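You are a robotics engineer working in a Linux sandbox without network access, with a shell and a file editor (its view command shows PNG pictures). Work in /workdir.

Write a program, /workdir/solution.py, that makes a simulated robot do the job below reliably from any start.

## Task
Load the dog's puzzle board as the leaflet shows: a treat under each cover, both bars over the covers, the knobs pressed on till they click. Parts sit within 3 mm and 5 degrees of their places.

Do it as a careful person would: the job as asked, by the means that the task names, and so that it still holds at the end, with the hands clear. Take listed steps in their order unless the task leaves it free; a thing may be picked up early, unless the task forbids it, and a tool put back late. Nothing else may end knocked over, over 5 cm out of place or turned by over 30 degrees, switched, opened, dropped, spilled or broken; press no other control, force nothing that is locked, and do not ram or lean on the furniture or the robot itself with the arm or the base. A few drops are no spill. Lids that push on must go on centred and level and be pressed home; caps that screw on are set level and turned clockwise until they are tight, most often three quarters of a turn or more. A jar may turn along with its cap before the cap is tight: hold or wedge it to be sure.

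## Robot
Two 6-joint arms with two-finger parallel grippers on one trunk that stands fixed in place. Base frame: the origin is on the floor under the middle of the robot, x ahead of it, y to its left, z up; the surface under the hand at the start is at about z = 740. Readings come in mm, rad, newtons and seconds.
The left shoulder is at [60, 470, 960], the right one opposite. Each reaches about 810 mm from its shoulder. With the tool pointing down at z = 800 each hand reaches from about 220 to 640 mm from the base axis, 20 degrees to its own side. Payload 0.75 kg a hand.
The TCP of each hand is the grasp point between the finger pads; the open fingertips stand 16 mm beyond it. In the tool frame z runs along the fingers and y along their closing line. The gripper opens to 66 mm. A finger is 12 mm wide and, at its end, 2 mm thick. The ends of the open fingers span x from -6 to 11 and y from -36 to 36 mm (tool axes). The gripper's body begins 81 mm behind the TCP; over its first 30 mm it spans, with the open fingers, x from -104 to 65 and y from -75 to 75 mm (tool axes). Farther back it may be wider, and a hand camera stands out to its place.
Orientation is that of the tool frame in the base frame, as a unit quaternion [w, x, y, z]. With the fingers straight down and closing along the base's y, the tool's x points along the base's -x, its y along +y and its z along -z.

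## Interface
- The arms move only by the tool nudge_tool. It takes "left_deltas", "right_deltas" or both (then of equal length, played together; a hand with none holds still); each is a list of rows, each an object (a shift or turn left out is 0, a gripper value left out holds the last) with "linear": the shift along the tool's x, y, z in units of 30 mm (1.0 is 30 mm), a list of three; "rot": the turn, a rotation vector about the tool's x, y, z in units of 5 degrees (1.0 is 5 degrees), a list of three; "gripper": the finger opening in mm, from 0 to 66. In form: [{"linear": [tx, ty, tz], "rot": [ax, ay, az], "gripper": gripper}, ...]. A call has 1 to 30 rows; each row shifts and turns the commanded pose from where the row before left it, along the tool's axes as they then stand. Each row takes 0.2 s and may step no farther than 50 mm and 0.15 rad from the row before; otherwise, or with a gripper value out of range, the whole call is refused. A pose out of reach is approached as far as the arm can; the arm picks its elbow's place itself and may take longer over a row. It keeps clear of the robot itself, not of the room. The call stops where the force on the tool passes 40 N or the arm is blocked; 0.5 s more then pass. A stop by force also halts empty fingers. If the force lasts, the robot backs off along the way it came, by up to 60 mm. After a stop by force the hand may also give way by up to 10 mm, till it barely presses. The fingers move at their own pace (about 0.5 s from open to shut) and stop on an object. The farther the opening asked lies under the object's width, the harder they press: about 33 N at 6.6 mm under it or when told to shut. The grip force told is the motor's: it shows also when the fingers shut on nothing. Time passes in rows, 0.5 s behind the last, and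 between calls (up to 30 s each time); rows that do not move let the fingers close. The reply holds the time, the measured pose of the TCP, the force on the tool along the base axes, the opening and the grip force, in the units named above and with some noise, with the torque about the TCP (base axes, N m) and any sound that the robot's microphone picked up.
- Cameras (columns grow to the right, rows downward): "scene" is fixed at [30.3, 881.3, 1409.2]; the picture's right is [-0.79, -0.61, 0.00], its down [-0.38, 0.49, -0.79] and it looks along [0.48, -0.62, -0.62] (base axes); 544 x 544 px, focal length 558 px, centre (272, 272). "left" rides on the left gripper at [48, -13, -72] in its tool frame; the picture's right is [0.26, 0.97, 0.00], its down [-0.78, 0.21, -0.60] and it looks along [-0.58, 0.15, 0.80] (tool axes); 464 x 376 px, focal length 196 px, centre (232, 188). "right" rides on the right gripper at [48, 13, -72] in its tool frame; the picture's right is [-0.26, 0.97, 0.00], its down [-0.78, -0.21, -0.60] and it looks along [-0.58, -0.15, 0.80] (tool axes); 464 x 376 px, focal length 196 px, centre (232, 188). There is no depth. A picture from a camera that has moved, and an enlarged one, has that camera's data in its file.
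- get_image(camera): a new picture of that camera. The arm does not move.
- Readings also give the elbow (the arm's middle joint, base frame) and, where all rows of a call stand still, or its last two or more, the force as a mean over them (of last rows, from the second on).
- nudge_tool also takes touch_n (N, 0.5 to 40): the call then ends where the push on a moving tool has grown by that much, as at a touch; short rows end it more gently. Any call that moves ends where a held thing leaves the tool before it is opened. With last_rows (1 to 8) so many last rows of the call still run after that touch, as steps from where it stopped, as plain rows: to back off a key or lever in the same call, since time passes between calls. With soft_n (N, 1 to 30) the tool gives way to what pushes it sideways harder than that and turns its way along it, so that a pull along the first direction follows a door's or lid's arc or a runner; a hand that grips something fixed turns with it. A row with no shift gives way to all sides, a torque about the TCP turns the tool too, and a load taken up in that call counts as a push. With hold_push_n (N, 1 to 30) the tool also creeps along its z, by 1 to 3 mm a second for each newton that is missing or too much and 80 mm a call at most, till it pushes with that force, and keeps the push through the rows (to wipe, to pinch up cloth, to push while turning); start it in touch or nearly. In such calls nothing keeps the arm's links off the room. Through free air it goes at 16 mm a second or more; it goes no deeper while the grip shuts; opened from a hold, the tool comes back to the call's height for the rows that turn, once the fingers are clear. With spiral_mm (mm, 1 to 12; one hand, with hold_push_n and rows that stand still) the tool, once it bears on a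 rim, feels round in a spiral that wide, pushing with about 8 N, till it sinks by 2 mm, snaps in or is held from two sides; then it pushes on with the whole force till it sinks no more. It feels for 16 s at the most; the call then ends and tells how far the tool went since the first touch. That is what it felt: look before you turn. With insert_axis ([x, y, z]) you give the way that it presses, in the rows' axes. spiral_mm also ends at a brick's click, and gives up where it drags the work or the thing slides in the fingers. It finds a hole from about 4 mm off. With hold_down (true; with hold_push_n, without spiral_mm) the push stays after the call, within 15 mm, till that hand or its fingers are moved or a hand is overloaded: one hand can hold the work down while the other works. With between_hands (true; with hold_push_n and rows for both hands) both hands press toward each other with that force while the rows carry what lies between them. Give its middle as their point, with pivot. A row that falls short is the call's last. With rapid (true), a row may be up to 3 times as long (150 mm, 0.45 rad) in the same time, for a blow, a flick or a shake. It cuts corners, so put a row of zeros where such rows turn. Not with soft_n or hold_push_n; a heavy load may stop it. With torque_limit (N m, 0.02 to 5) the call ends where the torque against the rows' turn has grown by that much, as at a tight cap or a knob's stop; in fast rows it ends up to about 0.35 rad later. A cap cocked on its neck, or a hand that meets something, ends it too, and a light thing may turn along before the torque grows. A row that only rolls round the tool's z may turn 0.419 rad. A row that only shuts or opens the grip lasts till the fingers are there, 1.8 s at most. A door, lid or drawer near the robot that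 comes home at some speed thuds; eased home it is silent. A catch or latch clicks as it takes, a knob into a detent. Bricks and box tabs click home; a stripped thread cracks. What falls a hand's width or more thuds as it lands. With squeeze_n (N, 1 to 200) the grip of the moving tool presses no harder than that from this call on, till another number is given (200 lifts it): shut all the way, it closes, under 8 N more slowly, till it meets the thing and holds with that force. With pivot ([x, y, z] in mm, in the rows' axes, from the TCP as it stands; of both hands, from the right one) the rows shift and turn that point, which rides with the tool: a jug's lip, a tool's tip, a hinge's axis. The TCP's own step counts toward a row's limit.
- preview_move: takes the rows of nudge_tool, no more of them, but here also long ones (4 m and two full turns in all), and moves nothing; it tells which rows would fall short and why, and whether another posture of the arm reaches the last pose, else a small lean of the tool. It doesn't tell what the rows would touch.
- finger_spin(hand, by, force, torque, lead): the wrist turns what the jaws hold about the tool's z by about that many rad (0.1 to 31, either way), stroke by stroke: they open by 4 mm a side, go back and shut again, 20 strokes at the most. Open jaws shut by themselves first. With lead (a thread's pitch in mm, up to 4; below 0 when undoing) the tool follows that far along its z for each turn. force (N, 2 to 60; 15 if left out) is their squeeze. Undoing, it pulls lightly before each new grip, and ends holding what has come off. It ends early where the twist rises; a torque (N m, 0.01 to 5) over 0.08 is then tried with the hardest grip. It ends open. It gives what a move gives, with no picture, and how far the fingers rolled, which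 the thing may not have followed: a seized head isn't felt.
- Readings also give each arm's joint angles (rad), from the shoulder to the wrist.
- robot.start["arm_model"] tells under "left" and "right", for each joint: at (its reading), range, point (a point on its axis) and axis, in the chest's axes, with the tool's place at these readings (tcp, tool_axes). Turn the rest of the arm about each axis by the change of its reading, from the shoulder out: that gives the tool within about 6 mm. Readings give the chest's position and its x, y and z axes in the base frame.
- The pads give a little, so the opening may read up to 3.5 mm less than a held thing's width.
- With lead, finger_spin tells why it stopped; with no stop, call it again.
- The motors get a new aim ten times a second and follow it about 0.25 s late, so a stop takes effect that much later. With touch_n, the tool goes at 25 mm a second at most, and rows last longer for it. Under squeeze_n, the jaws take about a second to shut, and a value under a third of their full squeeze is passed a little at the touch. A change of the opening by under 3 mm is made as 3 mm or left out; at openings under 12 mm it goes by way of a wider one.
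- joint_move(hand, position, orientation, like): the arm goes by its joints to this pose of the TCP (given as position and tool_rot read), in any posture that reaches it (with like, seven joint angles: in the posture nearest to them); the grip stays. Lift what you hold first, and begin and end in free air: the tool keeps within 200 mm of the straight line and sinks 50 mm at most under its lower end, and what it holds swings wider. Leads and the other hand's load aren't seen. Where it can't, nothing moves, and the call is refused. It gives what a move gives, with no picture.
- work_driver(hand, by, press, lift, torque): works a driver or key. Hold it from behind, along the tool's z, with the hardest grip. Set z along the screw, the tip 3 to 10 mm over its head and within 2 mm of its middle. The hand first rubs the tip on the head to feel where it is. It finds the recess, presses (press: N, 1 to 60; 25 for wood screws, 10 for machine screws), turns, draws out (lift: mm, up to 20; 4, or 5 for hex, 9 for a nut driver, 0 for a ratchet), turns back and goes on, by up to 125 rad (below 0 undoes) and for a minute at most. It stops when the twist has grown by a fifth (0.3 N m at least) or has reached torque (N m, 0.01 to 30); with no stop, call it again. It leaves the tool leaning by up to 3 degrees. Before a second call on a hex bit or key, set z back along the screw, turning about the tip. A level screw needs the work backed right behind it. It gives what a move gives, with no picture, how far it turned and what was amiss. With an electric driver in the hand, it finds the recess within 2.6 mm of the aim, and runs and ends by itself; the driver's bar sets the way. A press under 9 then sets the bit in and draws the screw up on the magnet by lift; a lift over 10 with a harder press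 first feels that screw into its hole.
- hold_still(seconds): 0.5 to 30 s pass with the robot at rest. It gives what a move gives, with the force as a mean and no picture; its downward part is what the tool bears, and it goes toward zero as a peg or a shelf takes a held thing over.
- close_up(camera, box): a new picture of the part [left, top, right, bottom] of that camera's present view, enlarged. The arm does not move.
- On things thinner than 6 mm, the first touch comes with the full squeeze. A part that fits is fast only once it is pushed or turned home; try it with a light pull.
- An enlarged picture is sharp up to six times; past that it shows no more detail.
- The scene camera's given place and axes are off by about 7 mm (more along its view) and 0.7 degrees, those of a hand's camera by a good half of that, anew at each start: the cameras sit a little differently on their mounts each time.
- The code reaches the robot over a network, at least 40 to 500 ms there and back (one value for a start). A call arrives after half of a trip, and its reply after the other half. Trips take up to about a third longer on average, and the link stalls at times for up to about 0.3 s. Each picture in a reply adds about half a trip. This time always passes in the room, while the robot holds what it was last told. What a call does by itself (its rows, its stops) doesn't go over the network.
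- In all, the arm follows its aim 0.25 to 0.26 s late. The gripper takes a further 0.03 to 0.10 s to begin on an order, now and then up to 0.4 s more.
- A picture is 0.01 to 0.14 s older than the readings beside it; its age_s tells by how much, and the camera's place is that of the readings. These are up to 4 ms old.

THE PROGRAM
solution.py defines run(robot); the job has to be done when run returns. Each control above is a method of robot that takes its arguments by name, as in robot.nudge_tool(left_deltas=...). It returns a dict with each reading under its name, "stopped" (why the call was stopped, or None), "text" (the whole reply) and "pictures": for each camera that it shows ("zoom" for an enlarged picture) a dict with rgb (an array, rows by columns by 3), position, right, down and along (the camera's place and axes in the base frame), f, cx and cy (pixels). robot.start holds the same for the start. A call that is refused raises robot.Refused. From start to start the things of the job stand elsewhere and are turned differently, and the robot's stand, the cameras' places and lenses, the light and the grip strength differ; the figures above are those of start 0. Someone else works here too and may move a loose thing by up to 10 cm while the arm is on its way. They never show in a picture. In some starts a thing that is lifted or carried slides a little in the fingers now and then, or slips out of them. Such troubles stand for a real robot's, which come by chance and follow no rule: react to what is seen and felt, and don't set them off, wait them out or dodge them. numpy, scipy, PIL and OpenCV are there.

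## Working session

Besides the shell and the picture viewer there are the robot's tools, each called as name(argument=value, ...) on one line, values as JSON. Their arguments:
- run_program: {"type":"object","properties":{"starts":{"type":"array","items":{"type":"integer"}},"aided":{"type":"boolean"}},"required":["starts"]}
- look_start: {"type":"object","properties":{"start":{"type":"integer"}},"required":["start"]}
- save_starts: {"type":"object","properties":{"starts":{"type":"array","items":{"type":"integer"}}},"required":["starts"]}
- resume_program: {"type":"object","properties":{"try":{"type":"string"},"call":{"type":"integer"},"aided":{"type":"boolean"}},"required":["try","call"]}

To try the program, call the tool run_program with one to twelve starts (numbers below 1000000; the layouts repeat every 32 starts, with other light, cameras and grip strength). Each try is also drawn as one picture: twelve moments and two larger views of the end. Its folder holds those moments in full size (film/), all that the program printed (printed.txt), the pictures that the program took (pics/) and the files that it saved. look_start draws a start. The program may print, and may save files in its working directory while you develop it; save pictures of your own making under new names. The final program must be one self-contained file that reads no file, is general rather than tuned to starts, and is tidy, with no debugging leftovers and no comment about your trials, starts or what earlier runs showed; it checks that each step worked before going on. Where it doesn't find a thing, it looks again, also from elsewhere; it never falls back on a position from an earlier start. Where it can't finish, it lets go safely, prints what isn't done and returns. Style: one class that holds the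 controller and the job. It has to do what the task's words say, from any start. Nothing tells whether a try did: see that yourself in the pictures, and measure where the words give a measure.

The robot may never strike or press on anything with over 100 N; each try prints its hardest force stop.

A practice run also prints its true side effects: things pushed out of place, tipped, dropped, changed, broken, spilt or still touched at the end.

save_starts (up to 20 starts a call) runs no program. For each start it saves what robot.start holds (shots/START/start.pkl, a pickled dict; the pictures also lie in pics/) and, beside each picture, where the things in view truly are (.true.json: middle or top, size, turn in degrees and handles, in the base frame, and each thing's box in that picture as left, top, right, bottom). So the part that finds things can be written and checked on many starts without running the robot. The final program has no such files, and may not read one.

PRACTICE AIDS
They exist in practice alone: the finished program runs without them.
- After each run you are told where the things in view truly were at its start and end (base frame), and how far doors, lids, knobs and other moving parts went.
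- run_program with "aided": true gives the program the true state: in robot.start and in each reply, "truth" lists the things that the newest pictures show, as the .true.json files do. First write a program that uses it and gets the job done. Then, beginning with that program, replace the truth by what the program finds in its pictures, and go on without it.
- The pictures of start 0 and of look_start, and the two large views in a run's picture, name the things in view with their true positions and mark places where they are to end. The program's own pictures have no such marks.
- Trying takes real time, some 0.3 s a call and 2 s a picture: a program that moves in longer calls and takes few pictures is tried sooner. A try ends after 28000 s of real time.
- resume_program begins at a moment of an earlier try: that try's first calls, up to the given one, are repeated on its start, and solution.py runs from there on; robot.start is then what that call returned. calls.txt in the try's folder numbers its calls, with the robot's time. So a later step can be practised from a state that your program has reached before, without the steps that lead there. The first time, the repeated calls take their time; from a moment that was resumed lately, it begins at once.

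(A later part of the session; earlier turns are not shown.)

```bash
cd /workdir && cat src/a_head.py src/b_arms.py
```

```text
"""Loads the dog's puzzle board: six treats, six covers, two bars and two knobs.

The hand cameras find every part by fitting its outline to the edges in their
pictures. Views of the board calibrate both arms at the start. The board is then
drawn within reach, and each part is measured on the table, again in the fingers
over its place, and once more after it has been let go.

Lengths are in mm and angles in rad. A pose is a 4 x 4 matrix; a thing's origin
is the middle of its underside.
"""
from types import SimpleNamespace as Record

import cv2
import numpy as np
from numpy.linalg import inv, norm
from scipy.optimize import least_squares
from scipy.spatial import ConvexHull
from scipy.spatial.transform import Rotation

DEGREE = np.pi / 180
UP = np.array([0., 0., 1.])


# Poses

def shift(x, y, z):
    x, y, z = np.broadcast_arrays(x, y, z)
    pose = np.tile(np.eye(4), x.shape + (1, 1))
    pose[..., :3, 3] = np.stack([x, y, z], -1)
    return pose


def turn(axis, angle):
    i, j = (axis + 1) % 3, (axis + 2) % 3
    pose = np.tile(np.eye(4), np.shape(angle) + (1, 1))
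    pose[..., i, i] = pose[..., j, j] = np.cos(angle)
    pose[..., j, i], pose[..., i, j] = np.sin(angle), -np.sin(angle)
    return pose


def from_twist(twist):
    pose = shift(*twist[:3])
    pose[:3, :3] = Rotation.from_rotvec(twist[3:]).as_matrix()
    return pose


def to_twist(pose):
    return np.r_[pose[:3, 3], Rotation.from_matrix(pose[:3, :3]).as_rotvec()]


def carry(pose, points):
    return np.asarray(points) @ pose[:3, :3].T + pose[:3, 3]


def unit(vectors):
    return vectors / norm(vectors, axis=-1, keepdims=True)


def raised(pose, height, up=UP):
    return shift(*height * up) @ pose


def heading(pose):
    return np.arctan2(pose[1, 0], pose[0, 0])


def tilt(pose):
    return np.arccos(np.clip(pose[2, 2], -1, 1))


def flat(pose):
    """A pose's place and heading on the table, as complex numbers."""
    return complex(*pose[:2, 3]), np.exp(1j * heading(pose))


def apart(one, other):
    return norm(one[:2, 3] - other[:2, 3])


def levelled(pose, height):
    return shift(*pose[:2, 3], height) @ turn(2, heading(pose))


def pointing(yaw, lean):
    """The fingers point down, leaning towards the compass direction yaw."""
    return turn(2, yaw) @ turn(1, np.pi - np.asarray(lean))


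# The arm, from its shoulder: waist, shoulder, elbow, forearm roll, wrist pitch, wrist roll

UPPER_ARM, ELBOW_OFFSET, FOREARM, HAND = 300., 59.5, 300., 199.8
JOINT_RANGE = np.array([[-1.5, -1.2, .48, -1.7, .22, -2.85], [1.5, 1.2, 2.9, 1.7, 2.1, 2.85]])
PLATFORM_FRONT, PLATFORM_TOP = 170., 835.


def forward(q):
    return (turn(2, q[..., 0]) @ turn(1, q[..., 1]) @ shift(ELBOW_OFFSET, 0, UPPER_ARM)
            @ turn(1, q[..., 2]) @ shift(0, 0, FOREARM)
            @ turn(2, q[..., 3]) @ turn(1, q[..., 4]) @ turn(2, q[..., 5]) @ shift(0, 0, HAND))


def inverse(pose):
    wrist = pose[..., :3, 3] - HAND * pose[..., :3, 2]
    upper, kink = np.hypot(ELBOW_OFFSET, UPPER_ARM), np.arctan2(ELBOW_OFFSET, UPPER_ARM)
    cosine = ((wrist ** 2).sum(-1) - upper ** 2 - FOREARM ** 2) / (2 * upper * FOREARM)
    bend = np.arccos(np.clip(cosine, -1, 1))
    waist = np.arctan2(wrist[..., 1], wrist[..., 0])
    shoulder = (np.arctan2(norm(wrist[..., :2], axis=-1), wrist[..., 2]) - kink
                - np.arctan2(FOREARM * np.sin(bend), upper + FOREARM * np.cos(bend)))
    rest = turn(1, -shoulder - bend - kink) @ turn(2, -waist) @ pose
    return np.stack([waist, shoulder, bend + kink, np.arctan2(rest[..., 1, 2], rest[..., 0, 2]),
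                     np.arccos(np.clip(rest[..., 2, 2], -1, 1)),
                     np.arctan2(rest[..., 2, 1], -rest[..., 2, 0])], -1)


def within_range(q, spare=0.):
    return ((q > JOINT_RANGE[0] + spare) & (q < JOINT_RANGE[1] - spare)).all(-1)


def jacobian(q, point=(0, 0, 0)):
    """How a point of the tool shifts, and how the tool turns, with each joint."""
    pose, nudged = forward(q), forward(q + 1e-5 * np.eye(6))
    return np.array([np.r_[carry(p, point) - carry(pose, point), to_twist(p @ inv(pose))[3:]]
                     for p in nudged]).T / 1e-5


# Shapes. An outline is a list of sides, each given by its outward normal and its distance.

def polygon(distances, first=0.):
    angles = first * DEGREE + np.arange(len(distances)) * 2 * np.pi / len(distances)
    return np.c_[np.cos(angles), np.sin(angles), distances]


def ellipse(a, b, count=24):
    sides = polygon(np.ones(count), 180 / count) * [b, a, a * b]
    return sides / norm(sides[:, :2], axis=1, keepdims=True)


def rectangle(a, b, corner):
    x, y, _ = polygon(np.zeros(16)).T
    return np.c_[x, y, (a - corner) * abs(x) + (b - corner) * abs(y) + corner]


def ring(outline, grow, z, at=(0, 0)):
    pairs = np.stack([outline, np.roll(outline, -1, 0)], 1)
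    corners = np.linalg.solve(pairs[..., :2], pairs[..., 2:] + grow)[..., 0] + at
    return np.c_[corners, np.full(len(corners), z)]


def solid(colour, points):
    """A convex body. One without a colour is not looked for; it only hides other things."""
    return Record(colour=colour, points=points,
                  planes=np.unique(ConvexHull(points).equations.round(4), axis=0))


def prism(colour, outline, profile, at=(0, 0)):
    return solid(colour, np.vstack([ring(outline, grow, z, at) for grow, z in profile]))


def rim(colour, points, bevel=0., by_tint=0.):
    """An edge of a top face, which lies to the left of it. It shows by its shade, and so much by its tint."""
    return Record(colour=colour, points=points, bevel=bevel, by_tint=by_tint)


def dotted(loop, pitch):
    """Evenly spaced points along a closed line, and its direction at each."""
    sides = np.roll(loop, -1, 0) - loop
    lengths = norm(sides, axis=1)
    ends = np.cumsum(lengths)
    marks = np.arange(pitch / 2, ends[-1], pitch)
    k = np.searchsorted(ends, marks)
    return loop[k] + sides[k] * (1 - (ends[k] - marks) / lengths[k])[:, None], sides[k]


def pierces(body, eye, points, margin, depth):
    """Whether the rays from the eye, drawn depth times as far as the points, meet the body."""
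    outside = body.planes[:, :3] @ eye + body.planes[:, 3] - margin
    rate = (points - eye) @ body.planes[:, :3].T + 1e-9
    crossing = -outside / rate
    return (np.where(rate < 0, crossing, 0).max(1, initial=0)
            < np.where(rate > 0, crossing, np.inf).min(1, initial=depth))


# The gripper: a finger's sections as (z, least x, greatest x, thickness), then boxes behind them

FINGER = [(17.5, -3, 8, 2), (-25, -12, 17, 19), (-42, -19, 23, 31), (-66, -21, 21, 27)]
GRIPPER_BOXES = [((-28, 28), (-75, 75), (-111, -78)), ((42, 66), (-24, 24), (-92, -69)),
                 ((-104, -25), (-25, 25), (-150, -95))]
PAD = np.array([2.5, 0., 11.])


def finger_section(section, gap, side):
    z, low, high, thickness = section
    return np.array([[x, side * (gap / 2 + y), z]
                     for x, y in ((low, 0), (high, 0), (high, thickness), (low, thickness))])


def gripper_points(gap):
    levels = [np.array([np.interp(-z, [-s[0] for s in FINGER], column) for column in zip(*FINGER)])
              for z in np.arange(FINGER[0][0], FINGER[-1][0], -7.)]
    points = [dotted(finger_section(level, gap, side), 6)[0] for level in levels for side in (-1, 1)]
    for box in GRIPPER_BOXES:
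        axes = [np.linspace(low, high, int((high - low) / 14) + 2) for low, high in box]
        points.append(np.stack(np.meshgrid(*axes), -1).reshape(-1, 3))
    return np.vstack(points)


def way_out(tool):
    """Open fingers leave a part straight up, but along their length where one is above the other."""
    return UP if abs(tool[2, 1]) < .2 else -tool[:3, 2]


def gripper_body(kind):
    """What has to stay clear of things as this kind of part is let go: all but the fingertips."""
    points = gripper_points(kind.width + kind.spare)
    return points[points[:, 2] < -15]


# The puzzle

TINTS = {'table': (-.17, -.07), 'white': (0, 0), 'wood': (.25, -.38), 'brown': (.33, -.25),
         'red': (.98, -.04), 'blue': (-.5, .58), 'yellow': (.2, -1.19), 'green': (-.62, -.54),
         'orange': (.66, -.72), 'purple': (.27, .66)}
GLARE = {'brown': (.17, -.08), 'orange': (.47, -.35), 'red': (.6, -.03)}
BOARD_TOP, RECESS_FLOOR, WELL_FLOOR, COLLAR_TOP, POST_TOP = 39., 30., 8., 44., 70.
POSTS = [(116, -46), (-116, 46)]
BAR_HOLES = [(-111, 0), (-35, 0), (41, 0), (111, 0)]


def top_face(colour, outline, edge, pitch, solids=()):
    """How a part looks where its sides are in deep shade."""
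    return Record(outline=outline, rims=[rim(colour, edge)], pitch=pitch,
                  solids=[solid(None, body.points) for body in solids])


def cover_kind(colour, outline, symmetry, well):
    plate = prism(colour, outline, [(-1.3, 0), (0, 1.3), (0, 12), (-1, 13)])
    stem = prism(colour, ellipse(6.8, 6.8, 16), [(0, 13), (0, 35.5), (-1.6, 38)])
    return Record(colour=colour, outline=outline, symmetry=symmetry, solids=[plate, stem], rims=[],
                  seated=top_face(colour, outline, ring(outline, 0, 12.4), 1.5, [stem]),
                  pitch=1.5, height=38, face=11, floor=0, width=14, tips=18., sides=24, squeeze=200, spare=14,
                  well=well, seats=[shift(*well, RECESS_FLOOR)], entry=9., release=0., falls=(90, 128),
                  firmness=(1.5, .7, 1), limits=(2.5, 2.9, 7.5, 5.5 if symmetry < 24 else 360))


# A kind tells how a part looks (face: the height at which it is sought), how it is gripped (tips: the
# fingertips' height on it), how far above its seat it begins to enter and is let go, at which tilts it
# may lie after a fall, and how far it may seem off its seat (limits: sideways, up, tipped, turned).
COVERS = {
    'round cover': cover_kind('red', ellipse(25.45, 25.45), 24, (-106, -46)),
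    'square cover': cover_kind('blue', polygon([23.4, 31.3] * 4), 4, (-30, -46)),
    'triangle cover': cover_kind('yellow', polygon([32.1, 20.2] * 3, 90), 3, (46, -46)),
    'pentagon cover': cover_kind('purple', polygon([23.6] * 5, -90), 5, (-46, 46)),
    'oval cover': cover_kind('orange', ellipse(30.2, 20.4), 2, (30, 46)),
    'hexagon cover': cover_kind('green', polygon([25.4] * 6, 90), 6, (106, 46))}
WELLS = [kind.well for kind in COVERS.values()]
TREAT_OUTLINE, BAR_OUTLINE = rectangle(8.6, 8.6, 3), rectangle(135, 16, 5.5)
TREAT = Record(colour='brown', outline=TREAT_OUTLINE, symmetry=4, rims=[],
               solids=[prism('brown', TREAT_OUTLINE, [(-2.3, 0), (0, 3), (0, 14), (-2.3, 17)])],
               seated=top_face('brown', TREAT_OUTLINE, ring(TREAT_OUTLINE, 0, 15), 1.),
               pitch=1., height=17, face=13, floor=2, width=17, tips=9.5, sides=4, squeeze=4, spare=3.5,
               seats=[shift(*well, WELL_FLOOR) for well in WELLS], entry=22., release=6., falls=(),
               firmness=(1, .4, 1), limits=(2, 5, 15, 3.3))
BAR = Record(colour='brown', outline=BAR_OUTLINE, symmetry=1,
             solids=[prism(None, BAR_OUTLINE, [(0, 0), (0, 14)])],
             rims=[rim('brown', ring(ellipse(10, 10), 0, 14, hole)[::-1], 1.5, 1.) for hole in BAR_HOLES]
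             + [rim('brown', ring(BAR_OUTLINE, 0, 14), 0., 1.)],
             pitch=2.5, height=14, face=10, floor=0, width=32, tips=3., sides=2, squeeze=200, spare=14,
             seats=[turn(2, yaw) @ shift(5, -46, COLLAR_TOP) for yaw in (0, np.pi)], entry=26., release=0.,
             falls=(), firmness=(.1, .3, .7), limits=(6, 1.8, 9, 3),
             pull=Record(holes=BAR_HOLES, tips=8., slack=4., give=0., reach=725., gyration=85.))
KNOB = Record(colour='white', outline=ellipse(15, 15), symmetry=24, rims=[],
              solids=[prism('white', ellipse(14.65, 14.65), [(-1.5, 0), (0, 2), (0, 20), (-3.4, 26)])],
              pitch=1.5, height=26, face=13, floor=0, width=30, tips=6., sides=24, squeeze=200, spare=14,
              seats=[shift(*post, COLLAR_TOP + BAR.height) for post in POSTS], entry=12., release=0., falls=(90,),
              firmness=(1, .7, 1), limits=(4, 7, 10, 360))
BAR.seated, KNOB.seated = BAR, KNOB
BAR_ENDS = Record(outline=BAR_OUTLINE, solids=BAR.solids, rims=BAR.rims[:1] + BAR.rims[3:], pitch=2.5)
BAR_MIDDLE = Record(outline=BAR_OUTLINE, solids=[], rims=BAR.rims[1:3], pitch=1.5)


def resting(kind, pose):
    """The part, turned like that, as it touches the table with its middle above the origin."""
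    points = carry(pose, np.vstack([body.points for body in kind.solids]))
    low, high = points.min(0), points.max(0)
    return shift(*-(low + high)[:2] / 2, -low[2]) @ pose


def toppled(kind):
    """The poses in which a part may lie that has fallen over."""
    sides = kind.outline[:len(kind.outline) // kind.symmetry]
    return [turn(2, yaw * DEGREE) @ resting(kind, turn(1, fall * DEGREE) @ turn(2, -np.arctan2(y, x)))
            for fall in kind.falls for x, y, _ in sides[::(len(sides) + 1) // 2] for yaw in range(0, 360, 45)]


def board_kind(covered=()):
    """The board, with these kinds of cover in their recesses."""
    outline = rectangle(150, 95, 9)
    rims = [rim('wood', ring(outline, 0, BOARD_TOP))]
    solids = [prism(None, outline, [(0, 0), (0, BOARD_TOP - 2)])]
    for post in POSTS:
        solids.append(prism(None, ellipse(7, 7, 12), [(0, BOARD_TOP), (0, POST_TOP)], post))
    for kind in COVERS.values():
        if any(kind is other for other in covered):
            rims.append(rim(kind.colour, carry(kind.seats[0], kind.seated.rims[0].points)))
            solids.append(solid(None, carry(kind.seats[0], kind.seated.solids[0].points)))
        else:
            rims.append(rim('wood', ring(kind.outline, 2.4, BOARD_TOP, kind.well)[::-1], 1.5))
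    return Record(colour='wood', outline=outline, symmetry=1, rims=rims, solids=solids, pitch=3.,
                  height=POST_TOP, face=BOARD_TOP,
                  pull=Record(holes=WELLS, tips=20., slack=18., give=5., reach=625., gyration=135.))


# Pictures

def chroma(rgb):
    logs = np.log(rgb + 4)
    return logs[..., ::2] - logs[..., 1:2]


def likeness(rgb, cast, colour):
    """Near 1 where the tint is nearer to this colour than to any other, in light or shade."""
    tint = chroma(rgb) - cast

    def distance(*tints):
        return np.min([norm(tint - np.clip(tint @ pure / (pure @ pure + 1e-6), .8, 1.4)[..., None] * pure, axis=-1)
                       for pure in np.float32(tints)], 0)

    own = distance(*(tints[colour] for tints in (TINTS, GLARE) if colour in tints))
    return 1 / (1 + (own / (distance(*(TINTS[name] for name in TINTS if name != colour)) + 1e-4)) ** 4)


def pixels(view, points):
    seen = carry(inv(view.pose), points)
    return (view.centre + view.focal * seen[..., :2] / np.maximum(seen[..., 2:], 1e-3)).astype(np.float32)


def near(views, pose, distance):
    return [view for view in views if norm((view.pose - pose)[:3, 3]) < distance]


def shown(view, spots):
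    """Whether these pixels lie in the picture and clear of the fingers."""
    height, width = view.open.shape
    return view.open[np.clip(spots[..., 1], 0, height - 1).astype(int),
                     np.clip(spots[..., 0], 0, width - 1).astype(int)] > 0
< truncated lines 347-426 >
...ight), (tipped, tipped, turned))


def track(views, kind, guess, prior, spans, screens=()):
    """Fits a thing's pose to its edges, seeking them within each span in turn.

    The score is the share of its visible edges that were found; share is their length in girths.
    """
    pose = guess
    for span in spans:
        rows = np.vstack([edges(view, kind, pose, span, screens) for view in views])
        slopes = np.c_[rows[:, 3:6], np.cross(rows[:, :3], rows[:, 3:6])]
        offset, pixel, found = rows[:, 6:].T
        move, strayed = np.zeros(6), to_twist(inv(guess) @ pose)
        for slack in (3, 2, 1, 1, 1):
            miss = (offset - slopes @ move) / (slack * np.maximum(span / 6, .6 * pixel))
            weight = found / (1 + miss ** 2) / (.4 + pixel) ** 2
            info = slopes.T @ (slopes * weight[:, None])
            move = np.linalg.solve(info + prior, slopes.T @ (weight * offset) - prior @ strayed)
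        pose = pose @ from_twist(move)
    good = (found * (abs(offset - slopes @ move) < .5 + .8 * pixel)).sum()
    girth = len(dotted(ring(kind.outline, 0, 0), kind.pitch)[0])
    return Record(pose=pose, info=info, score=good / max(len(rows), 12), share=good / girth,
                  visible=len(rows) / girth)


# A map of the table top

CELL = 3.
CELLS = np.stack(np.meshgrid(np.arange(150, 930, CELL), np.arange(-810, 810, CELL), indexing='ij'), -1)


def cell_of(points):
    if np.iscomplexobj(points):
        points = np.stack([points.real, points.imag], -1)
    index = np.round((points[..., :2] - CELLS[0, 0]) / CELL).astype(int)
    return tuple(np.clip(index[..., k], 0, CELLS.shape[k] - 1) for k in (0, 1))


def paint(grid, points, value):
    corners = np.int32(np.round((points[:, 1::-1] - CELLS[0, 0, ::-1]) / CELL * 16))
    cv2.fillConvexPoly(grid, cv2.convexHull(corners), value, shift=4)


def stencil(kind, yaw):
    """Scores up to 2 where the thing's outline is filled and has an empty band around it."""
    size = int(norm(ring(kind.outline, 18, 0), axis=1).max() / CELL) + 1
    spots = np.stack(np.mgrid[-size:size + 1, -size:size + 1], -1) * CELL @ turn(2, yaw)[:2, :2]
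    beyond = (spots @ kind.outline[:, :2].T - kind.outline[:, 2]).max(-1)
    inside, band = beyond < -1, (beyond > 5) & (beyond < 16)
    return np.float32(inside / inside.sum() - band / band.sum())


def slides(kind, middles, facings, room, shoulders):
    """Where straight pulls by each hole can bring a thing from these flat poses, by a free way."""
    edge = dotted(ring(kind.outline, 0, 0), 16)[0][:, :2] @ [1, 1j]
    holes = np.array(kind.pull.holes) @ [1, 1j]

    def reached(spots):
        distances = abs(spots[:, None] - shoulders)
        return (distances > 240) & (distances < kind.pull.reach)

    def clearance(middle, facing):
        return room[cell_of(middle[:, None] + facing[:, None] * edge)].min(1)

    steps = 10 * np.exp(1j * np.arange(0, 360, 15) * DEGREE)
    origin, hole, step = (grid.ravel() for grid in np.meshgrid(np.arange(len(middles)), holes, steps))
    least = (clearance(middles, facings) - 2).clip(0, 12)
    middle, facing, ends = middles[origin], facings[origin], []
    able = reached(middle + facing * hole)
    for count in range(1, 31):
        lever = facing * hole
        facing = facing * np.exp(1j * (lever.conj() * step).imag / (kind.pull.gyration ** 2 + abs(hole) ** 2))
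        middle = middle + lever + step - facing * hole
        able &= reached(middle + facing * hole)
        free = able.any(1) & ((count < 3) | (clearance(middle, facing) > least[origin]))
        origin, hole, step, middle, facing, able = (row[free] for row in (origin, hole, step, middle, facing, able))
        ends.append((origin, hole, count * step, middle, facing))
    columns = map(np.concatenate, zip(*ends[2:]))
    return Record(**dict(zip(('origin', 'hole', 'way', 'middle', 'facing'), columns)))


# Joint friction: how far the command must lead a joint that moves, to either side of its rest
FRICTION = np.array([.003, .022, .0085, .0035, .005, .0045])
TRAVEL_HEIGHT = 96.
FARTHEST_VIEW = 580.  # keeps the hand short of the leaflet
STEEPEST = 30  # degrees of lean with which a part is still fitted
COARSE, FINE = (14, 10, 7, 5, 3, 2, 1.5), (5, 3, 2, 1.5, 1.5)
UNCALIBRATED, ON_TABLE = standing(30, 15, 4, 30), standing(8, .7, .25, 3)
LEVEL, ASKEW, FALLEN = standing(30, 1.5, 1, 30), standing(30, 15, 15, 30), standing(30, 1.5, 6, 30)


class PuzzleLoader:
    """The controller and the job. A step that fails raises RuntimeError and is tried anew."""

    def __init__(self, robot):
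        self.robot = robot
        self.table = 740.
        self.arms = []
        for hand, sign in (('left', -1), ('right', 1)):
            model = robot.start['arm_model'][hand]
            shoulder = shift(*np.round(np.add(model['point'][1], robot.start['chest position'])))
            self.arms.append(Record(
                hand=hand, signs=np.array([sign, 1, 1, sign, 1, sign]), shoulder=shoulder, base=shoulder,
                offsets=np.zeros(6), mount=np.eye(4), cast=np.zeros(2, np.float32), lenses=[],
                aim=None, way=np.zeros(6), bias=np.zeros(6), parked=False, held=None, hold=None))
        self.shoulders = np.array([flat(arm.shoulder)[0] for arm in self.arms])
        self.read(robot.start)
        self.board = Record(name='board', kind=board_kind(), pose=None, seat=None, lost=False)
        kinds = [('treat', TREAT)] * 6 + list(COVERS.items()) + [('bar', BAR)] * 2 + [('knob', KNOB)] * 2
        self.parts = [Record(name=name, kind=kind, pose=None, last=None, seat=None, done=False,
                             clicked=False, grasps=0, misses=0, looks=0) for name, kind in kinds]
        self.pressed = None
        self.bare = np.zeros(CELLS.shape[:2], np.uint8)
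        self.dice = np.random.default_rng(0)

    # Moving the arms

    def read(self, reply):
        self.reply = reply
        for arm in self.arms:
            q = np.array(reply[arm.hand + '_joint angles'])[[0, 1, 3, 4, 5, 6]] * arm.signs
            miss = reply[arm.hand + '_position'] - (arm.shoulder @ forward(q))[:3, 3]
            slopes = jacobian(q)[:3]
            arm.q = q + slopes.T @ np.linalg.solve(slopes @ slopes.T + 4e4 * np.eye(3), miss)
            arm.gap = reply[arm.hand + '_finger_gap']
            arm.force = np.array(reply[arm.hand + '_wrist_force'])

    def call(self, control, **arguments):
        try:
            self.read(getattr(self.robot, control)(**arguments))
        except self.robot.Refused as refusal:
            raise RuntimeError(f'{control} was refused: {refusal}') from None
        if self.pressed and 'snap' in self.reply['text']:
            self.pressed.clicked = True
        return self.reply

    @staticmethod
    def tool(arm, q=None):
        """Where the tool truly is at these joint readings."""
        return arm.base @ forward((arm.q if q is None else q) + arm.offsets)

    @staticmethod
    def joints(arm, pose):
        """The joint readings at which the tool truly has this pose."""
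        return inverse(inv(arm.base) @ pose) - arm.offsets

    @staticmethod
    def lead(arm, q):
        """How far the command has to be ahead of the joints, against friction and weight."""
        pose = forward(q)
        load = norm(pose[:2, 3] - HAND * pose[:2, 2]) / 500
        return (arm.way * FRICTION + [0, -.026, -.005, 0, 0, 0] + arm.bias) * [1, load, 1, 1, 1, 1]

    def anchor(self, arm):
        """Gives the arm an absolute command where it stands, so that relative rows can follow."""
        arm.way = np.zeros(6)
        aim = arm.q + self.lead(arm, arm.q)
        pose = arm.shoulder @ forward(aim)
        x, y, z, w = Rotation.from_matrix(pose[:3, :3]).as_quat()
        self.call('joint_move', hand=arm.hand, position=pose[:3, 3].tolist(), orientation=[w, x, y, z],
                  like=np.insert(aim * arm.signs, 2, 0).tolist())
        arm.aim = aim

    def nudge(self, arm, rows, **options):
        """Plays these rows. A stop leaves the command unknown, so the arm is then anchored."""
        stop = self.call('nudge_tool', **{arm.hand + '_deltas': rows}, **options)['stopped']
        slipped = stop and arm.held and 'left the tool' in stop
        if slipped:
            self.forget(self.release(arm))
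        if stop or 'hold_push_n' in options:
            self.anchor(arm)
        if slipped:
            raise RuntimeError(f'a part has slipped out of the {arm.hand} hand')
        return stop

    def send(self, arm, aims):
        """Plays these joint commands as rows."""
        rows = []
        for aim in aims:
            whole = to_twist(inv(forward(arm.aim)) @ forward(aim))
            count = 1 + int(max(norm(whole[:3]) / 42, norm(whole[3:]) / .13))
            poses = forward(np.linspace(arm.aim, aim, count + 1))
            for step in map(to_twist, inv(poses[:-1]) @ poses[1:]):
                rows.append({'linear': (step[:3] / 30).tolist(), 'rot': (step[3:] / DEGREE / 5).tolist()})
            arm.aim = aim
        arm.parked = False
        for first in range(0, len(rows), 30):
            if stop := self.nudge(arm, rows[first:first + 30]):
                raise RuntimeError(f'the {arm.hand} arm was stopped: {stop}')

    def push(self, arm, force, slant=0., **options):
        """Bears down with this force, slanted towards the shoulder against the joints' friction."""
        tool = self.tool(arm)
        way = slant * unit((arm.shoulder - tool)[:3, 3] * [1, 1, 0]) - UP
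        self.nudge(arm, [{}] * 12, hold_push_n=force, insert_axis=(unit(way) @ tool[:3, :3]).tolist(), **options)

    def glide(self, arm, goals, pace=25.):
        """Moves through these poses by at most pace a row, keeping to the heights between them."""
        if not within_range(self.joints(arm, goals[-1]), -.1):
            raise RuntimeError(f'the {arm.hand} arm cannot reach there')
        aims, q = [], arm.q
        for goal in goals:
            start, end = self.tool(arm, q), self.joints(arm, goal)
            count = 1 + int(max(norm(goal[:3, 3] - start[:3, 3]) / pace, abs(end - q).max() / .11))
            poses = self.tool(arm, np.linspace(q, end, count + 1)[1:])
            line = np.linspace(start[:3, 3], goal[:3, 3], count + 1)[1:]
            axes = slice(0, 3) if apart(start, goal) < 60 and abs(end - q)[3:].max() < .5 else slice(2, 3)
            poses[:, axes, 3] = line[:, axes]
            for step in self.joints(arm, poses):
                arm.way = np.where(abs(step - q) > 4e-4, np.sign(step - q), arm.way)
                q = step
                aims.append(q + self.lead(arm, q))
            aims.append(aims[-1])
        self.send(arm, aims)

    def trim(self, arm, goal, point, pace=4.):
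        """Makes a small move of a point of the tool, by as few of the stickier joints as will do."""
        slopes, now = jacobian(arm.q + arm.offsets, point), self.tool(arm)
        error = np.r_[carry(goal, point) - carry(now, point), to_twist(goal @ inv(now))[3:]]
        slack = np.array([.15, .15, 1.2, .7 * DEGREE, .7 * DEGREE, .2 * DEGREE])
        for free in ([3, 4, 5], [0, 3, 4, 5], [1, 3, 4, 5], [0, 1, 3, 4, 5], [0, 2, 3, 4, 5], range(6)):
            move = np.zeros(6)
            move[free] = np.linalg.lstsq(slopes[:, free] / slack[:, None], error / slack, rcond=None)[0]
            if (abs(slopes @ move - error) < slack).all():
                break
        way = np.where(abs(move) > 8e-4, np.sign(move), arm.way)
        before = self.lead(arm, arm.q)
        arm.way = way
        start = arm.aim + .85 * (self.lead(arm, arm.q) - before)
        count = 1 + int(norm(error[:3]) / pace)
        self.send(arm, [start + move * min(k / count, 1) for k in range(1, count + 2)])

    def settle(self, arm, goal, point=PAD, within=.7):
        """Trims until the point is that near its goal sideways, and the tool is set right."""
        for _ in range(7):
            now = self.tool(arm)
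            miss, twist = carry(goal, point) - carry(now, point), to_twist(goal @ inv(now))[3:] / DEGREE
            if (norm(miss[:2]) < within and abs(miss[2]) < 2.5
                    and norm(twist[:2]) < 1.3 and abs(twist[2]) < .7 * within):
                return
            self.trim(arm, raised(goal, -miss[2] * (abs(miss[2]) < 2.5)), point)

    def descend(self, arm, goal, point, guided=0., up=UP):
        """Lowers a point of the tool to its goal; gives up where it is held up.

        Over the last guided mm, the part is left to find its own way sideways.
        """
        lag = 0.
        while lag < (5 if arm.force @ up > 6 else 13):
            now = self.tool(arm)
            height = (carry(now, point) - carry(goal, point)) @ up
            if height < 1.25:
                return True
            step = height / np.ceil(height / 11)
            self.trim(arm, raised(goal, height - step, up) if height > guided else raised(now, -step, up), point)
            lag += step - (carry(now, point) - carry(self.tool(arm), point)) @ up
        return False

    def relax(self, arm):
        """Takes all push out of the command, so that the tool stays put when it lets go."""
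        arm.way = np.zeros(6)
        self.send(arm, [arm.q + self.lead(arm, arm.q)])

    def rise(self, arm, height, up=UP):
        self.glide(arm, [raised(self.tool(arm), height, up)], 8)

    def underside(self, arm, pose):
        """The lowest height of the gripper and what it holds, with the tool at this pose."""
        points = gripper_points(arm.gap)
        if arm.held:
            points = np.vstack([points, carry(arm.hold, arm.held.kind.solids[0].points)])
        return carry(pose, points)[:, 2].min()

    def aloft(self, arm, pose):
        return raised(pose, max(0., self.table + TRAVEL_HEIGHT - self.underside(arm, pose)))

    def travel(self, arm, goal):
        """Goes up, over everything on the table and down, with the other arm out of the way."""
        for other in self.arms:
            if other is not arm:
                self.park(other)
        now = self.tool(arm)
        self.glide(arm, [self.aloft(arm, now), self.aloft(arm, goal), goal])
        if norm((goal - self.tool(arm))[:3, 3]) > 18:
            self.anchor(arm)
            raise RuntimeError(f'the {arm.hand} arm fell short')
        arm.bias += .3 * (self.joints(arm, goal) - arm.q).clip(-.012, .012)

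    def park(self, arm):
        if not arm.parked:
            outward = -.25 * arm.signs[0]
            goal = arm.shoulder @ turn(2, outward) @ shift(290, 0, 100) @ pointing(0, 0)
            self.glide(arm, [self.aloft(arm, self.tool(arm)), goal], 35)
            arm.parked = True

    def grip(self, arm, gap, squeeze=200):
        self.nudge(arm, [{'gripper': gap}], squeeze_n=squeeze)

    def release(self, arm):
        """Books the held part as lying where the arm has it now."""
        part, arm.held = arm.held, None
        part.pose = self.tool(arm) @ arm.hold
        return part
```

```bash
cd /workdir && sed -n 345,430p src/a_head.py; cat src/c_sight.py
```

```text
    return view.open[np.clip(spots[..., 1], 0, height - 1).astype(int),
                     np.clip(spots[..., 0], 0, width - 1).astype(int)] > 0


def sampled(view, spots):
    spots = np.clip(spots, -9, 9999)
    return cv2.remap(view.rgb, spots[..., 0], spots[..., 1], cv2.INTER_LINEAR,
                     borderMode=cv2.BORDER_REPLICATE)


def contour(view, kind, pose, screens):
    """Yields the visible stretches of a thing's edges: points and outward normals in its frame."""
    camera = inv(pose) @ view.pose
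    eye = camera[:3, 3]
    loops = [(edge, None) for edge in kind.rims]
    for body in kind.solids:
        seen = carry(inv(camera), body.points)
        ahead = seen[:, 2] > 8
        if body.colour and ahead.sum() > 3:
            hull = cv2.convexHull(np.float32(seen[ahead, :2] / seen[ahead, 2:]), clockwise=True,
                                  returnPoints=False)[:, 0]
            loops.append((rim(body.colour, body.points[ahead][hull], by_tint=1.), body))
    for edge, owner in loops:
        points, ways = dotted(edge.points, kind.pitch)
        bevel = edge.bevel
        if bevel:
            lip = bevel * (unit(np.cross(ways, UP)) - UP)
            points = points + lip * ((np.cross(points - eye, ways) * lip).sum(1) > 0)[:, None]
        clear = shown(view, pixels(view, carry(pose, points)))
        points, ways, clear = points[clear], ways[clear], clear[clear]
        for body in kind.solids:
            if body is not owner:
                blends = owner is not None and body.colour == edge.colour
                clear &= ~pierces(body, eye, points, *((.7, np.inf) if blends else (-.2 - bevel, .99)))
        for screen in screens:
            into = inv(screen.pose) @ pose
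            for body in screen.kind.solids:
                clear &= ~pierces(body, carry(into, eye), carry(into, points), 1.5, .97)
        if clear.any():
            yield edge, owner is None, points[clear], unit(np.cross(points - eye, ways)[clear])


def edges(view, kind, pose, span, screens):
    """Seeks each edge point along its normal; a row holds point, normal, offset, pixel size, found."""
    rows = [np.zeros((0, 9))]
    for edge, is_rim, points, normals in contour(view, kind, pose, screens):
        places, across = carry(pose, points), normals @ pose[:3, :3].T
        pixel = .5 / norm(pixels(view, places + .5 * across) - pixels(view, places), axis=1)
        stride = np.maximum(span / 16, .4 * pixel)
        offsets = stride[:, None] * np.arange(-20, 21)
        rgb = sampled(view, pixels(view, places[:, None] + offsets[..., None] * across[:, None]))
        alike = likeness(rgb, view.arm.cast, edge.colour)
        change = rgb[:, 3:-5] - rgb[:, 5:-3]
        strength = edge.by_tint * norm(change, axis=2) * (alike[:, :-8] - alike[:, 8:]).clip(0)
        if is_rim:
            channel = np.insert(TINTS[edge.colour], 1, 0).argmax()
            bright = alike * rgb[..., channel]
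            strength += np.sqrt((bright[:, 3:-5] - bright[:, 5:-3]).clip(0)
                                * (change[..., channel] + .3 * norm(change, axis=2)).clip(0))
        before, at, after = strength[:, :-2], strength[:, 1:-1], strength[:, 2:]
        peaks = at * ((at >= before) & (at > after))
        best = np.arange(len(points)), peaks.argmax(1)
        between = .5 * (before - after)[best] / np.minimum((before - 2 * at + after)[best], -1e-6)
        offset = (best[1] - 15 + between.clip(-.5, .5)) * stride
        rows.append(np.c_[points, normals, offset, pixel, peaks[best] > 3])
    return np.vstack(rows)


def belief(shifts, turns):
    """How firmly a guess is held that may be off by so many mm and degrees."""
    return np.diag(np.r_[shifts, np.multiply(turns, DEGREE)] ** -2.)


def reframed(prior, pose):
    """A belief in a thing's own frame, from one given in a frame in which the thing has this pose."""
    rotation, place = pose[:3, :3], pose[:3, 3]
    seen = np.block([[rotation, np.cross(place, rotation.T).T], [np.zeros((3, 3)), rotation]])
    return seen.T @ prior @ seen


def standing(sideways, height, tipped, turned):
    return belief((sideways, sideways, height), (tipped, tipped, turned))


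def track(views, kind, guess, prior, spans, screens=()):
    """Fits a thing's pose to its edges, seeking them within each span in turn.
    # Seeing

    def look(self, arm):
        """Takes a picture with the hand's camera, whose place also tells the joints more finely."""
        picture = self.robot.get_image(camera=arm.hand)['pictures'][arm.hand]
        camera = shift(*picture['position'])
        camera[:3, :3] = Rotation.from_matrix(
            np.array([picture['right'], picture['down'], picture['along']]).T).as_matrix()
        arm.lenses.append(to_twist(inv(arm.shoulder @ forward(arm.q)) @ camera))
        arm.lens = from_twist(np.median(arm.lenses, 0))
        arm.q = inverse(inv(arm.shoulder) @ camera @ inv(arm.lens))
        view = Record(arm=arm, q=arm.q, gap=arm.gap, lens=arm.lens, focal=picture['f'],
                      centre=np.array([picture['cx'], picture['cy']]) - .5,
                      rgb=cv2.GaussianBlur(np.float32(picture['rgb']), (0, 0), .7))
        self.orient(view)
        return view

    def orient(self, view):
        """Works out where the camera stood and which pixels the fingers leave open."""
        tool = self.tool(view.arm, view.q)
        view.pose = tool @ view.arm.mount @ view.lens
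        hidden = np.zeros(view.rgb.shape[:2], np.uint8)
        for side in (-1, 1):
            sections = [carry(tool, finger_section(section, view.gap, side)) for section in FINGER]
            for pair in zip(sections, sections[1:]):
                spots = np.int32(np.clip(pixels(view, np.vstack(pair)), -9999, 9999))
                cv2.fillConvexPoly(hidden, cv2.convexHull(spots), 1)
        margin = 2 * int(view.focal / (90 if view.arm.offsets.any() else 16)) + 1
        view.open = np.pad(1 - cv2.dilate(hidden, np.ones((margin, margin)))[3:-3, 3:-3], 3)

    def from_above(self, view, height):
        """The picture laid out on the map, for that height, and the cells that it shows."""
        places = np.dstack([CELLS, np.full(CELLS.shape[:2], self.table + height)])
        spots = pixels(view, places)
        steep = unit(view.pose[:3, 3] - places)[..., 2] > .42
        return sampled(view, spots), shown(view, spots) & steep & (CELLS[..., 0] > PLATFORM_FRONT)

    def balance(self, arm, views):
        """Takes the camera's colour cast from the commonest tint before the robot, the table's."""
        middle = (abs(CELLS - [470, 0]) < [230, 520]).all(-1)
        tints = np.vstack([chroma(rgb[known & middle]) for rgb, known in
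                           (self.from_above(view, 0) for view in views)])
        tint = np.median(tints, 0)
        for reach in (.3, .15, .08, .05, .05):
            tint = np.median(tints[norm(tints - tint, axis=1) < reach], 0)
        arm.cast = np.float32(tint - TINTS['table'])

    def note_bare(self, view):
        rgb, known = self.from_above(view, 0)
        self.bare |= known & (likeness(rgb, view.arm.cast, 'table') > .5)

    def things(self, without=None):
        """The things whose place is known, brought up to date with the board and the hands."""
        for part in self.parts:
            if part.seat is not None:
                part.pose = self.board.pose @ part.seat
        for arm in self.arms:
            if arm.held:
                arm.held.pose = self.tool(arm) @ arm.hold
        return [thing for thing in [self.board] + self.parts
                if thing is not without and thing.pose is not None]

    def screens(self, thing):
        """The other things that may stand between a camera and this one."""
        others = self.things(thing)
        if thing is self.board:
            return [other for other in others if other.seat is None or other.kind.width > 20]
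        return others[1:] if thing.kind is TREAT else others

    def spot(self, view, kind, level=0., prior=LEVEL):
        """Every fit of this kind of thing that the view bears out, so far above the table."""
        rgb, known = self.from_above(view, level + kind.face)
        signal = np.float32(known * (2 * likeness(rgb, view.arm.cast, kind.colour) - 1))
        long = kind.symmetry == 1
        yaws = np.arange(0, np.pi, 5 * DEGREE) if long else np.arange(0, 2 * np.pi / kind.symmetry, .35)
        if not hasattr(kind, 'stencils'):
            kind.stencils = [stencil(kind, yaw) for yaw in yaws]
        scores = np.array([cv2.filter2D(signal, -1, pattern, borderType=cv2.BORDER_CONSTANT)
                           for pattern in kind.stencils])
        fits = []
        for _ in range(10):
            k, i, j = np.unravel_index(scores.argmax(), scores.shape)
            if scores[k, i, j] < .8:
                break
            place = shift(*CELLS[i, j], self.table + level)
            tries = toppled(kind) if prior is FALLEN else turn(2, yaws[k] + [0, np.pi] if long else yaws)
            spans = COARSE[2 * (kind is TREAT):]
            screens = [thing for thing in self.things() if thing.seat is not None and thing.kind is BAR]
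            fits.append(max((track([view], kind, place @ lie, reframed(prior, lie), spans, screens)
                             for lie in tries), key=lambda fit: fit.score))
            fits[-1].eye = view.pose[:3, 3]
            taken = np.zeros(known.shape, np.uint8)
            paint(taken, carry(place @ turn(2, yaws[k]), ring(kind.outline, 16, 0) * (1 + .4 * long)), 1)
            scores[:, taken > 0] = 0
        return [fit for fit in fits if fit.score > .7 and fit.share > .5 - .25 * bool(screens)]

    def sight(self, views, kind):
        """Fits of this kind of part as it stands on the table, each from a single view."""
        least = .92 if kind is TREAT or kind is KNOB else 0  # the leaflet's print can look like these
        return [fit for view in views for fit in self.spot(view, kind, kind.floor) if fit.score > least]

    def hunt(self, views, kind):
        """Fits of this kind of part at any height and tilt, scored by how well all views bear them out."""
        fits, screens = [], self.things()
        ways = [(kind.floor, LEVEL), (BOARD_TOP, LEVEL), (12, ASKEW), (36, ASKEW), (60, ASKEW)]
        for level, prior in ways + [(0, FALLEN), (BOARD_TOP, FALLEN)] * bool(kind.falls):
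            for fit in (fit for view in views for fit in self.spot(view, kind, level, prior)):
                if tilt(fit.pose) < 142 * DEGREE and self.plausible(kind, fit):
                    checks = [track([view], kind, fit.pose, standing(3, 3, 1, 2), FINE, screens)
                              for view in near(views, fit.pose, 470)]
                    scores = [check.score - norm((check.pose - fit.pose)[:3, 3]) / 60
                              for check in checks if check.visible > .4]
                    if len(scores) > (prior is FALLEN or level != kind.floor):
                        fit.score = np.mean(scores) - .07 * (prior is not LEVEL)
                        fits.append(fit)
        return [fit for fit in fits if fit.score > .62]

    def take_stock(self, views, finder):
        """Gives a pose to each missing part that the finder makes out in these views, large ones first.

        A bar that does not show which way round it lies is only noted for a closer look.
        """
        kinds = {id(part.kind): part.kind for part in self.parts if part.pose is None}.values()
        for kind in sorted(kinds, key=lambda kind: -kind.outline[:, 2].max()):
            missing = [part for part in self.parts if part.kind is kind and part.pose is None]
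            fits = sorted(finder(views, kind), key=lambda fit: -fit.score - .2 * min(fit.share, 1))
            for fit in fits:
                if missing and self.plausible(kind, fit):
                    part = missing[0]
                    part.seat = next((seat for seat in self.fittings(kind) if norm(
                        to_twist(inv(self.board.pose @ seat) @ fit.pose) / ([5] * 3 + [.2] * 3)) < 1.4), None)
                    part.pose = self.right_way_round(views, fit.pose) if kind is BAR else fit.pose
                    if part.pose is not None or part.seat is not None:
                        missing.pop(0)
            for part, fit in zip(missing, (fit for fit in fits if self.plausible(kind, fit))):
                part.last = fit.pose[:3, 3]

    def plausible(self, kind, fit):
        """Whether a new find is within reach, and neither a piece nor a double of something that is known."""
        edge = carry(fit.pose, dotted(ring(kind.outline, 0, kind.face / 2), 6)[0])
        for other in self.things():
            own_edge, eye = carry(inv(other.pose), edge), carry(inv(other.pose), fit.eye)
            middle = own_edge.mean(0)
            beyond = (other.kind.outline[:, :2] @ middle[:2] - other.kind.outline[:, 2]).max()
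            if beyond < 7 and -7 < middle[2] < min(other.kind.face + 3, RECESS_FLOOR - 3):
                return False
            if other.kind is kind and pierces(kind.solids[0], eye, own_edge, 7, np.inf).mean() > .6:
                return False
        return abs(np.subtract.outer(edge[:, :2] @ [1, 1j], self.shoulders)).min() < 740

    @staticmethod
    def right_way_round(views, pose):
        """A bar's pose with its uneven middle holes where the views show them; None if they don't."""
        ways, scores = turn(2, np.array([0, np.pi])), np.zeros(2)
        for view in views:
            fit = track([view], BAR_ENDS, pose, standing(5, 1.5, .5, 3), COARSE[2:])
            if fit.visible > .9 and fit.score > .75:
                scores += [track([view], BAR_MIDDLE, fit.pose @ way, standing(*[.01] * 4), (2.5,)).score
                           for way in ways]
        return pose @ ways[scores.argmax()] if np.ptp(scores) > .35 else None

    def forget(self, thing):
        if thing is self.board:
            thing.lost = True
        else:
            thing.last, thing.pose, thing.seat, thing.looks = thing.pose[:3, 3], None, None, 0

    def refit(self, views, thing, prior, least=.7, looks=None):
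        """Measures a thing anew, near where it should be; tells whether it is there."""
        screens = self.screens(thing)
        fit = track(views, looks or thing.kind, thing.pose, prior, FINE, screens)
        if fit.score < .88:
            fit = max(fit, track(views, looks or thing.kind, thing.pose, prior, COARSE, screens),
                      key=lambda fit: fit.score)
        if fit.score > least:
            thing.pose = fit.pose
        return fit.score > least

    def refit_board(self, view):
        self.board.pose = levelled(self.board.pose, self.table)
        self.board.lost = not self.refit([view], self.board, ON_TABLE, .55)
        if self.board.lost:
            raise RuntimeError('the board is not where it was')

    def viewpoint(self, arm, target, swing, elevation, distance, roll):
        """The tool pose from which the camera sees the target, above the fingers in its picture."""
        bearing = swing + np.arctan2(*(target - arm.shoulder[:3, 3])[1::-1])
        lens = arm.lens[:3, 3]
        ray = unit(np.array([-.27, -lens[1] / 150, 1.]))
        pose = pointing(bearing, np.pi / 2 - elevation - np.arcsin(-ray[0])) @ turn(2, roll)
        return shift(*target) @ pose @ shift(*-(lens + distance * ray))

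    def look_from(self, arm, pose):
        self.travel(arm, pose)
        if not arm.held and arm.gap < 60:
            self.grip(arm, 66)
        return self.look(arm)

    def circle(self, target, height, rolls):
        """Yields views of the target from different sides, as steep as an arm can take them."""
        arm = next((arm for arm in self.arms if arm.held), None) or min(
            self.arms, key=lambda arm: norm(target - arm.shoulder[:3, 3]) + 90 * arm.parked)
        for roll in sorted(rolls, reverse=bool(arm.q[5] > 0)):
            roll += self.dice.uniform(-.2, .2)
            for elevation in np.arange(80, 20, -5) * DEGREE:
                pose = self.aloft(arm, self.viewpoint(arm, target, 0, elevation, height / np.sin(elevation), roll))
                if within_range(self.joints(arm, pose), .12) and pose[0, 3] < FARTHEST_VIEW:
                    yield self.look_from(arm, pose)
                    break

    def sweep(self, arm, twist=0.):
        """Pictures of all the table that lies within this arm's reach."""
        views = []
        for radius, lean, bearings in ((400, -5, (-.25, .4, 1.)), (520, 25, (.85, .35, -.1))):
            for bearing in bearings:
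                swing = turn(2, arm.signs[0] * (bearing + twist / 2))
                pose = arm.shoulder @ swing @ shift(radius, 0, 20) @ pointing(twist, lean * DEGREE)
                views.append(self.look_from(arm, pose))
        return views

    def search(self, part):
        """Looks for a missing part where it was last, and at every third try all over the table."""
        part.looks += 1
        if part.last is not None and part.looks % 3:
            target = np.r_[part.last[:2] + self.dice.uniform(-40, 40, 2) * (part.looks > 1), self.table + 20]
            views = list(self.circle(target, 310 if part.kind is BAR else 240, (-1.1, 0, 1.1)))
        else:
            views = [view for arm in self.arms for view in self.sweep(arm, self.dice.uniform(-.5, .5))]
        for other in self.things(self.board):
            if other.seat is None:
                fits = [track([view], other.kind, other.pose, standing(8, 2, 1, 10), spans, self.screens(other))
                        for view in near(views, other.pose, 330) for spans in (FINE, COARSE)]
                if max((fit.score for fit in fits if fit.visible > .7), default=1) < .55:
                    self.forget(other)
        for view in views:
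            self.note_bare(view)
            self.notice_treats(view)
        self.take_stock(views, self.hunt)

    def notice_treats(self, view):
        """Books the treats that the view shows in wells taken for empty; tells whether there were any."""
        held = [arm.held for arm in self.arms if arm.held]
        loose = [part for part in self.parts if part.kind is TREAT and part.seat is None
                 and not any(part is other for other in held)]
        fits = [(seat, track([view], TREAT.seated, self.board.pose @ seat, standing(4, 2, 1, 20), COARSE[2:], held))
                for seat in self.vacancies(TREAT) if near([view], self.board.pose @ seat, 280)]
        filled = [seat for seat, fit in fits if fit.score > .8 and fit.share > .72]
        for seat, part in zip(filled, sorted(loose, key=lambda part: part.pose is not None)):
            part.seat, part.pose = seat, self.board.pose @ seat
        return bool(filled and loose)

    def find_board(self, views, prior=LEVEL):
        fits = [fit for view in views for fit in self.spot(view, self.board.kind, prior=prior)]
        if fits:
            self.board.pose = max(fits, key=lambda fit: fit.score + .05 * fit.share).pose
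        return bool(fits)

    def regain_board(self):
        """Looks for the board where it should be, and failing that all over the table."""
        for view in self.circle(self.board.pose[:3, 3], 320, [self.dice.uniform(-1, 1)]):
            self.note_bare(view)
            if self.refit([view], self.board, standing(10, 1.5, .5, 5), .75) or self.find_board([view]):
                self.board.lost = False
                return
        self.board.lost = not self.find_board([view for arm in self.arms for view in self.sweep(arm)])

    def study_board(self, arm, count=8):
        """Views the board from the most varied postures, and fits it in each view."""
        target = carry(self.board.pose, [0, 0, BOARD_TOP])
        poses = np.array([self.viewpoint(arm, target, swing, elevation * DEGREE, distance, roll)
                          for swing in (-.9, -.45, 0, .45, .9) for elevation in (42, 55, 70, 85)
                          for distance in (230, 280) for roll in (-1.1, -.5, 0, .5, 1.1)])
        postures = self.joints(arm, poses)
        usable = (within_range(postures, .15) & (poses[:, 2, 3] > self.table + 125)
                  & (poses[:, 0, 3] < FARTHEST_VIEW))
        poses, postures = poses[usable], postures[usable] * [2, 1.5, 1, 1.5, 1.5, .7]
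        chosen = [norm(postures - postures.mean(0), axis=1).argmin()]
        while len(chosen) < count:
            chosen.append(norm(postures[:, None] - postures[chosen], axis=2).min(1).argmax())
        sightings = []
        for k in chosen[:1] + sorted(chosen[1:], key=lambda k: postures[k, 5]):
            view = self.look_from(arm, poses[k])
            guesses = [fit.pose for fit in self.spot(view, self.board.kind, prior=UNCALIBRATED)]
            fits = [track([view], self.board.kind, guess, standing(30, 30, 5, 5), (20,) + COARSE)
                    for guess in guesses + [self.board.pose]]
            fit = max(fits, key=lambda fit: fit.score)
            if fit.score > .8 and fit.share > .6:
                doubt = inv(fit.info) + np.diag([.3] * 3 + [.001] * 3) ** 2
                sightings.append(Record(view=view, camera=inv(fit.pose) @ view.pose,
                                        weight=inv(np.linalg.cholesky(doubt))))
        return sightings

    def calibrate(self, sightings):
        """Fits joint offsets and camera mounts so that all sightings show one level board."""
        rough = levelled(self.board.pose, self.table)
        doubt = np.r_[50, 50, 4, .2, np.tile(np.r_[[.02, .008, .008, .04, .04, .04], [3.5] * 3, [.005] * 5], 2)]

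        def misses(values):
            self.board.pose = rough @ shift(*values[:3]) @ turn(2, values[3])
            for arm, own in zip(self.arms, values[4:].reshape(2, -1)):
                arm.offsets, arm.mount = own[:6], from_twist(own[6:12])
                arm.base = arm.shoulder @ turn(0, own[12]) @ turn(1, own[13])
            return np.array([s.weight @ to_twist(s.camera @ inv(
                self.tool(s.view.arm, s.view.q) @ s.view.arm.mount @ s.view.lens) @ self.board.pose)
                for s in sightings])

        best = least_squares(lambda x: np.r_[misses(x * doubt).ravel(), x], np.zeros(len(doubt)),
                             loss='soft_l1', f_scale=3).x
        agree = norm(misses(best * doubt), axis=1) < 8
        self.table = self.board.pose[2, 3]
        return all(sum(ok for ok, s in zip(agree, sightings) if s.view.arm is arm) >= 6 for arm in self.arms)

    def survey(self):
        """Calibrates the arms on the board and finds the parts."""
        views, twist = [], self.dice.uniform(-.3, .3) * bool(self.arms[0].lenses)
        for arm in self.arms:
            self.anchor(arm)
        for arm in self.arms:
            own = self.sweep(arm, twist)
            self.balance(arm, own)
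            views += own
        if not self.find_board(views, UNCALIBRATED):
            raise RuntimeError('the board is not to be seen')
        sightings = [sighting for arm in self.arms[::-1] for sighting in self.study_board(arm)]
        if not (sightings and self.calibrate(sightings)):
            raise RuntimeError('the views of the board do not agree')
        views += [sighting.view for sighting in sightings]
        for view in views:
            self.orient(view)
            self.note_bare(view)
        self.take_stock(views, self.sight)
        for thing in self.things():
            if thing.kind is not TREAT:  # under the treats is their tray
                paint(self.bare, carry(thing.pose, ring(thing.kind.outline, 14, 0)), 1)
        return True
```

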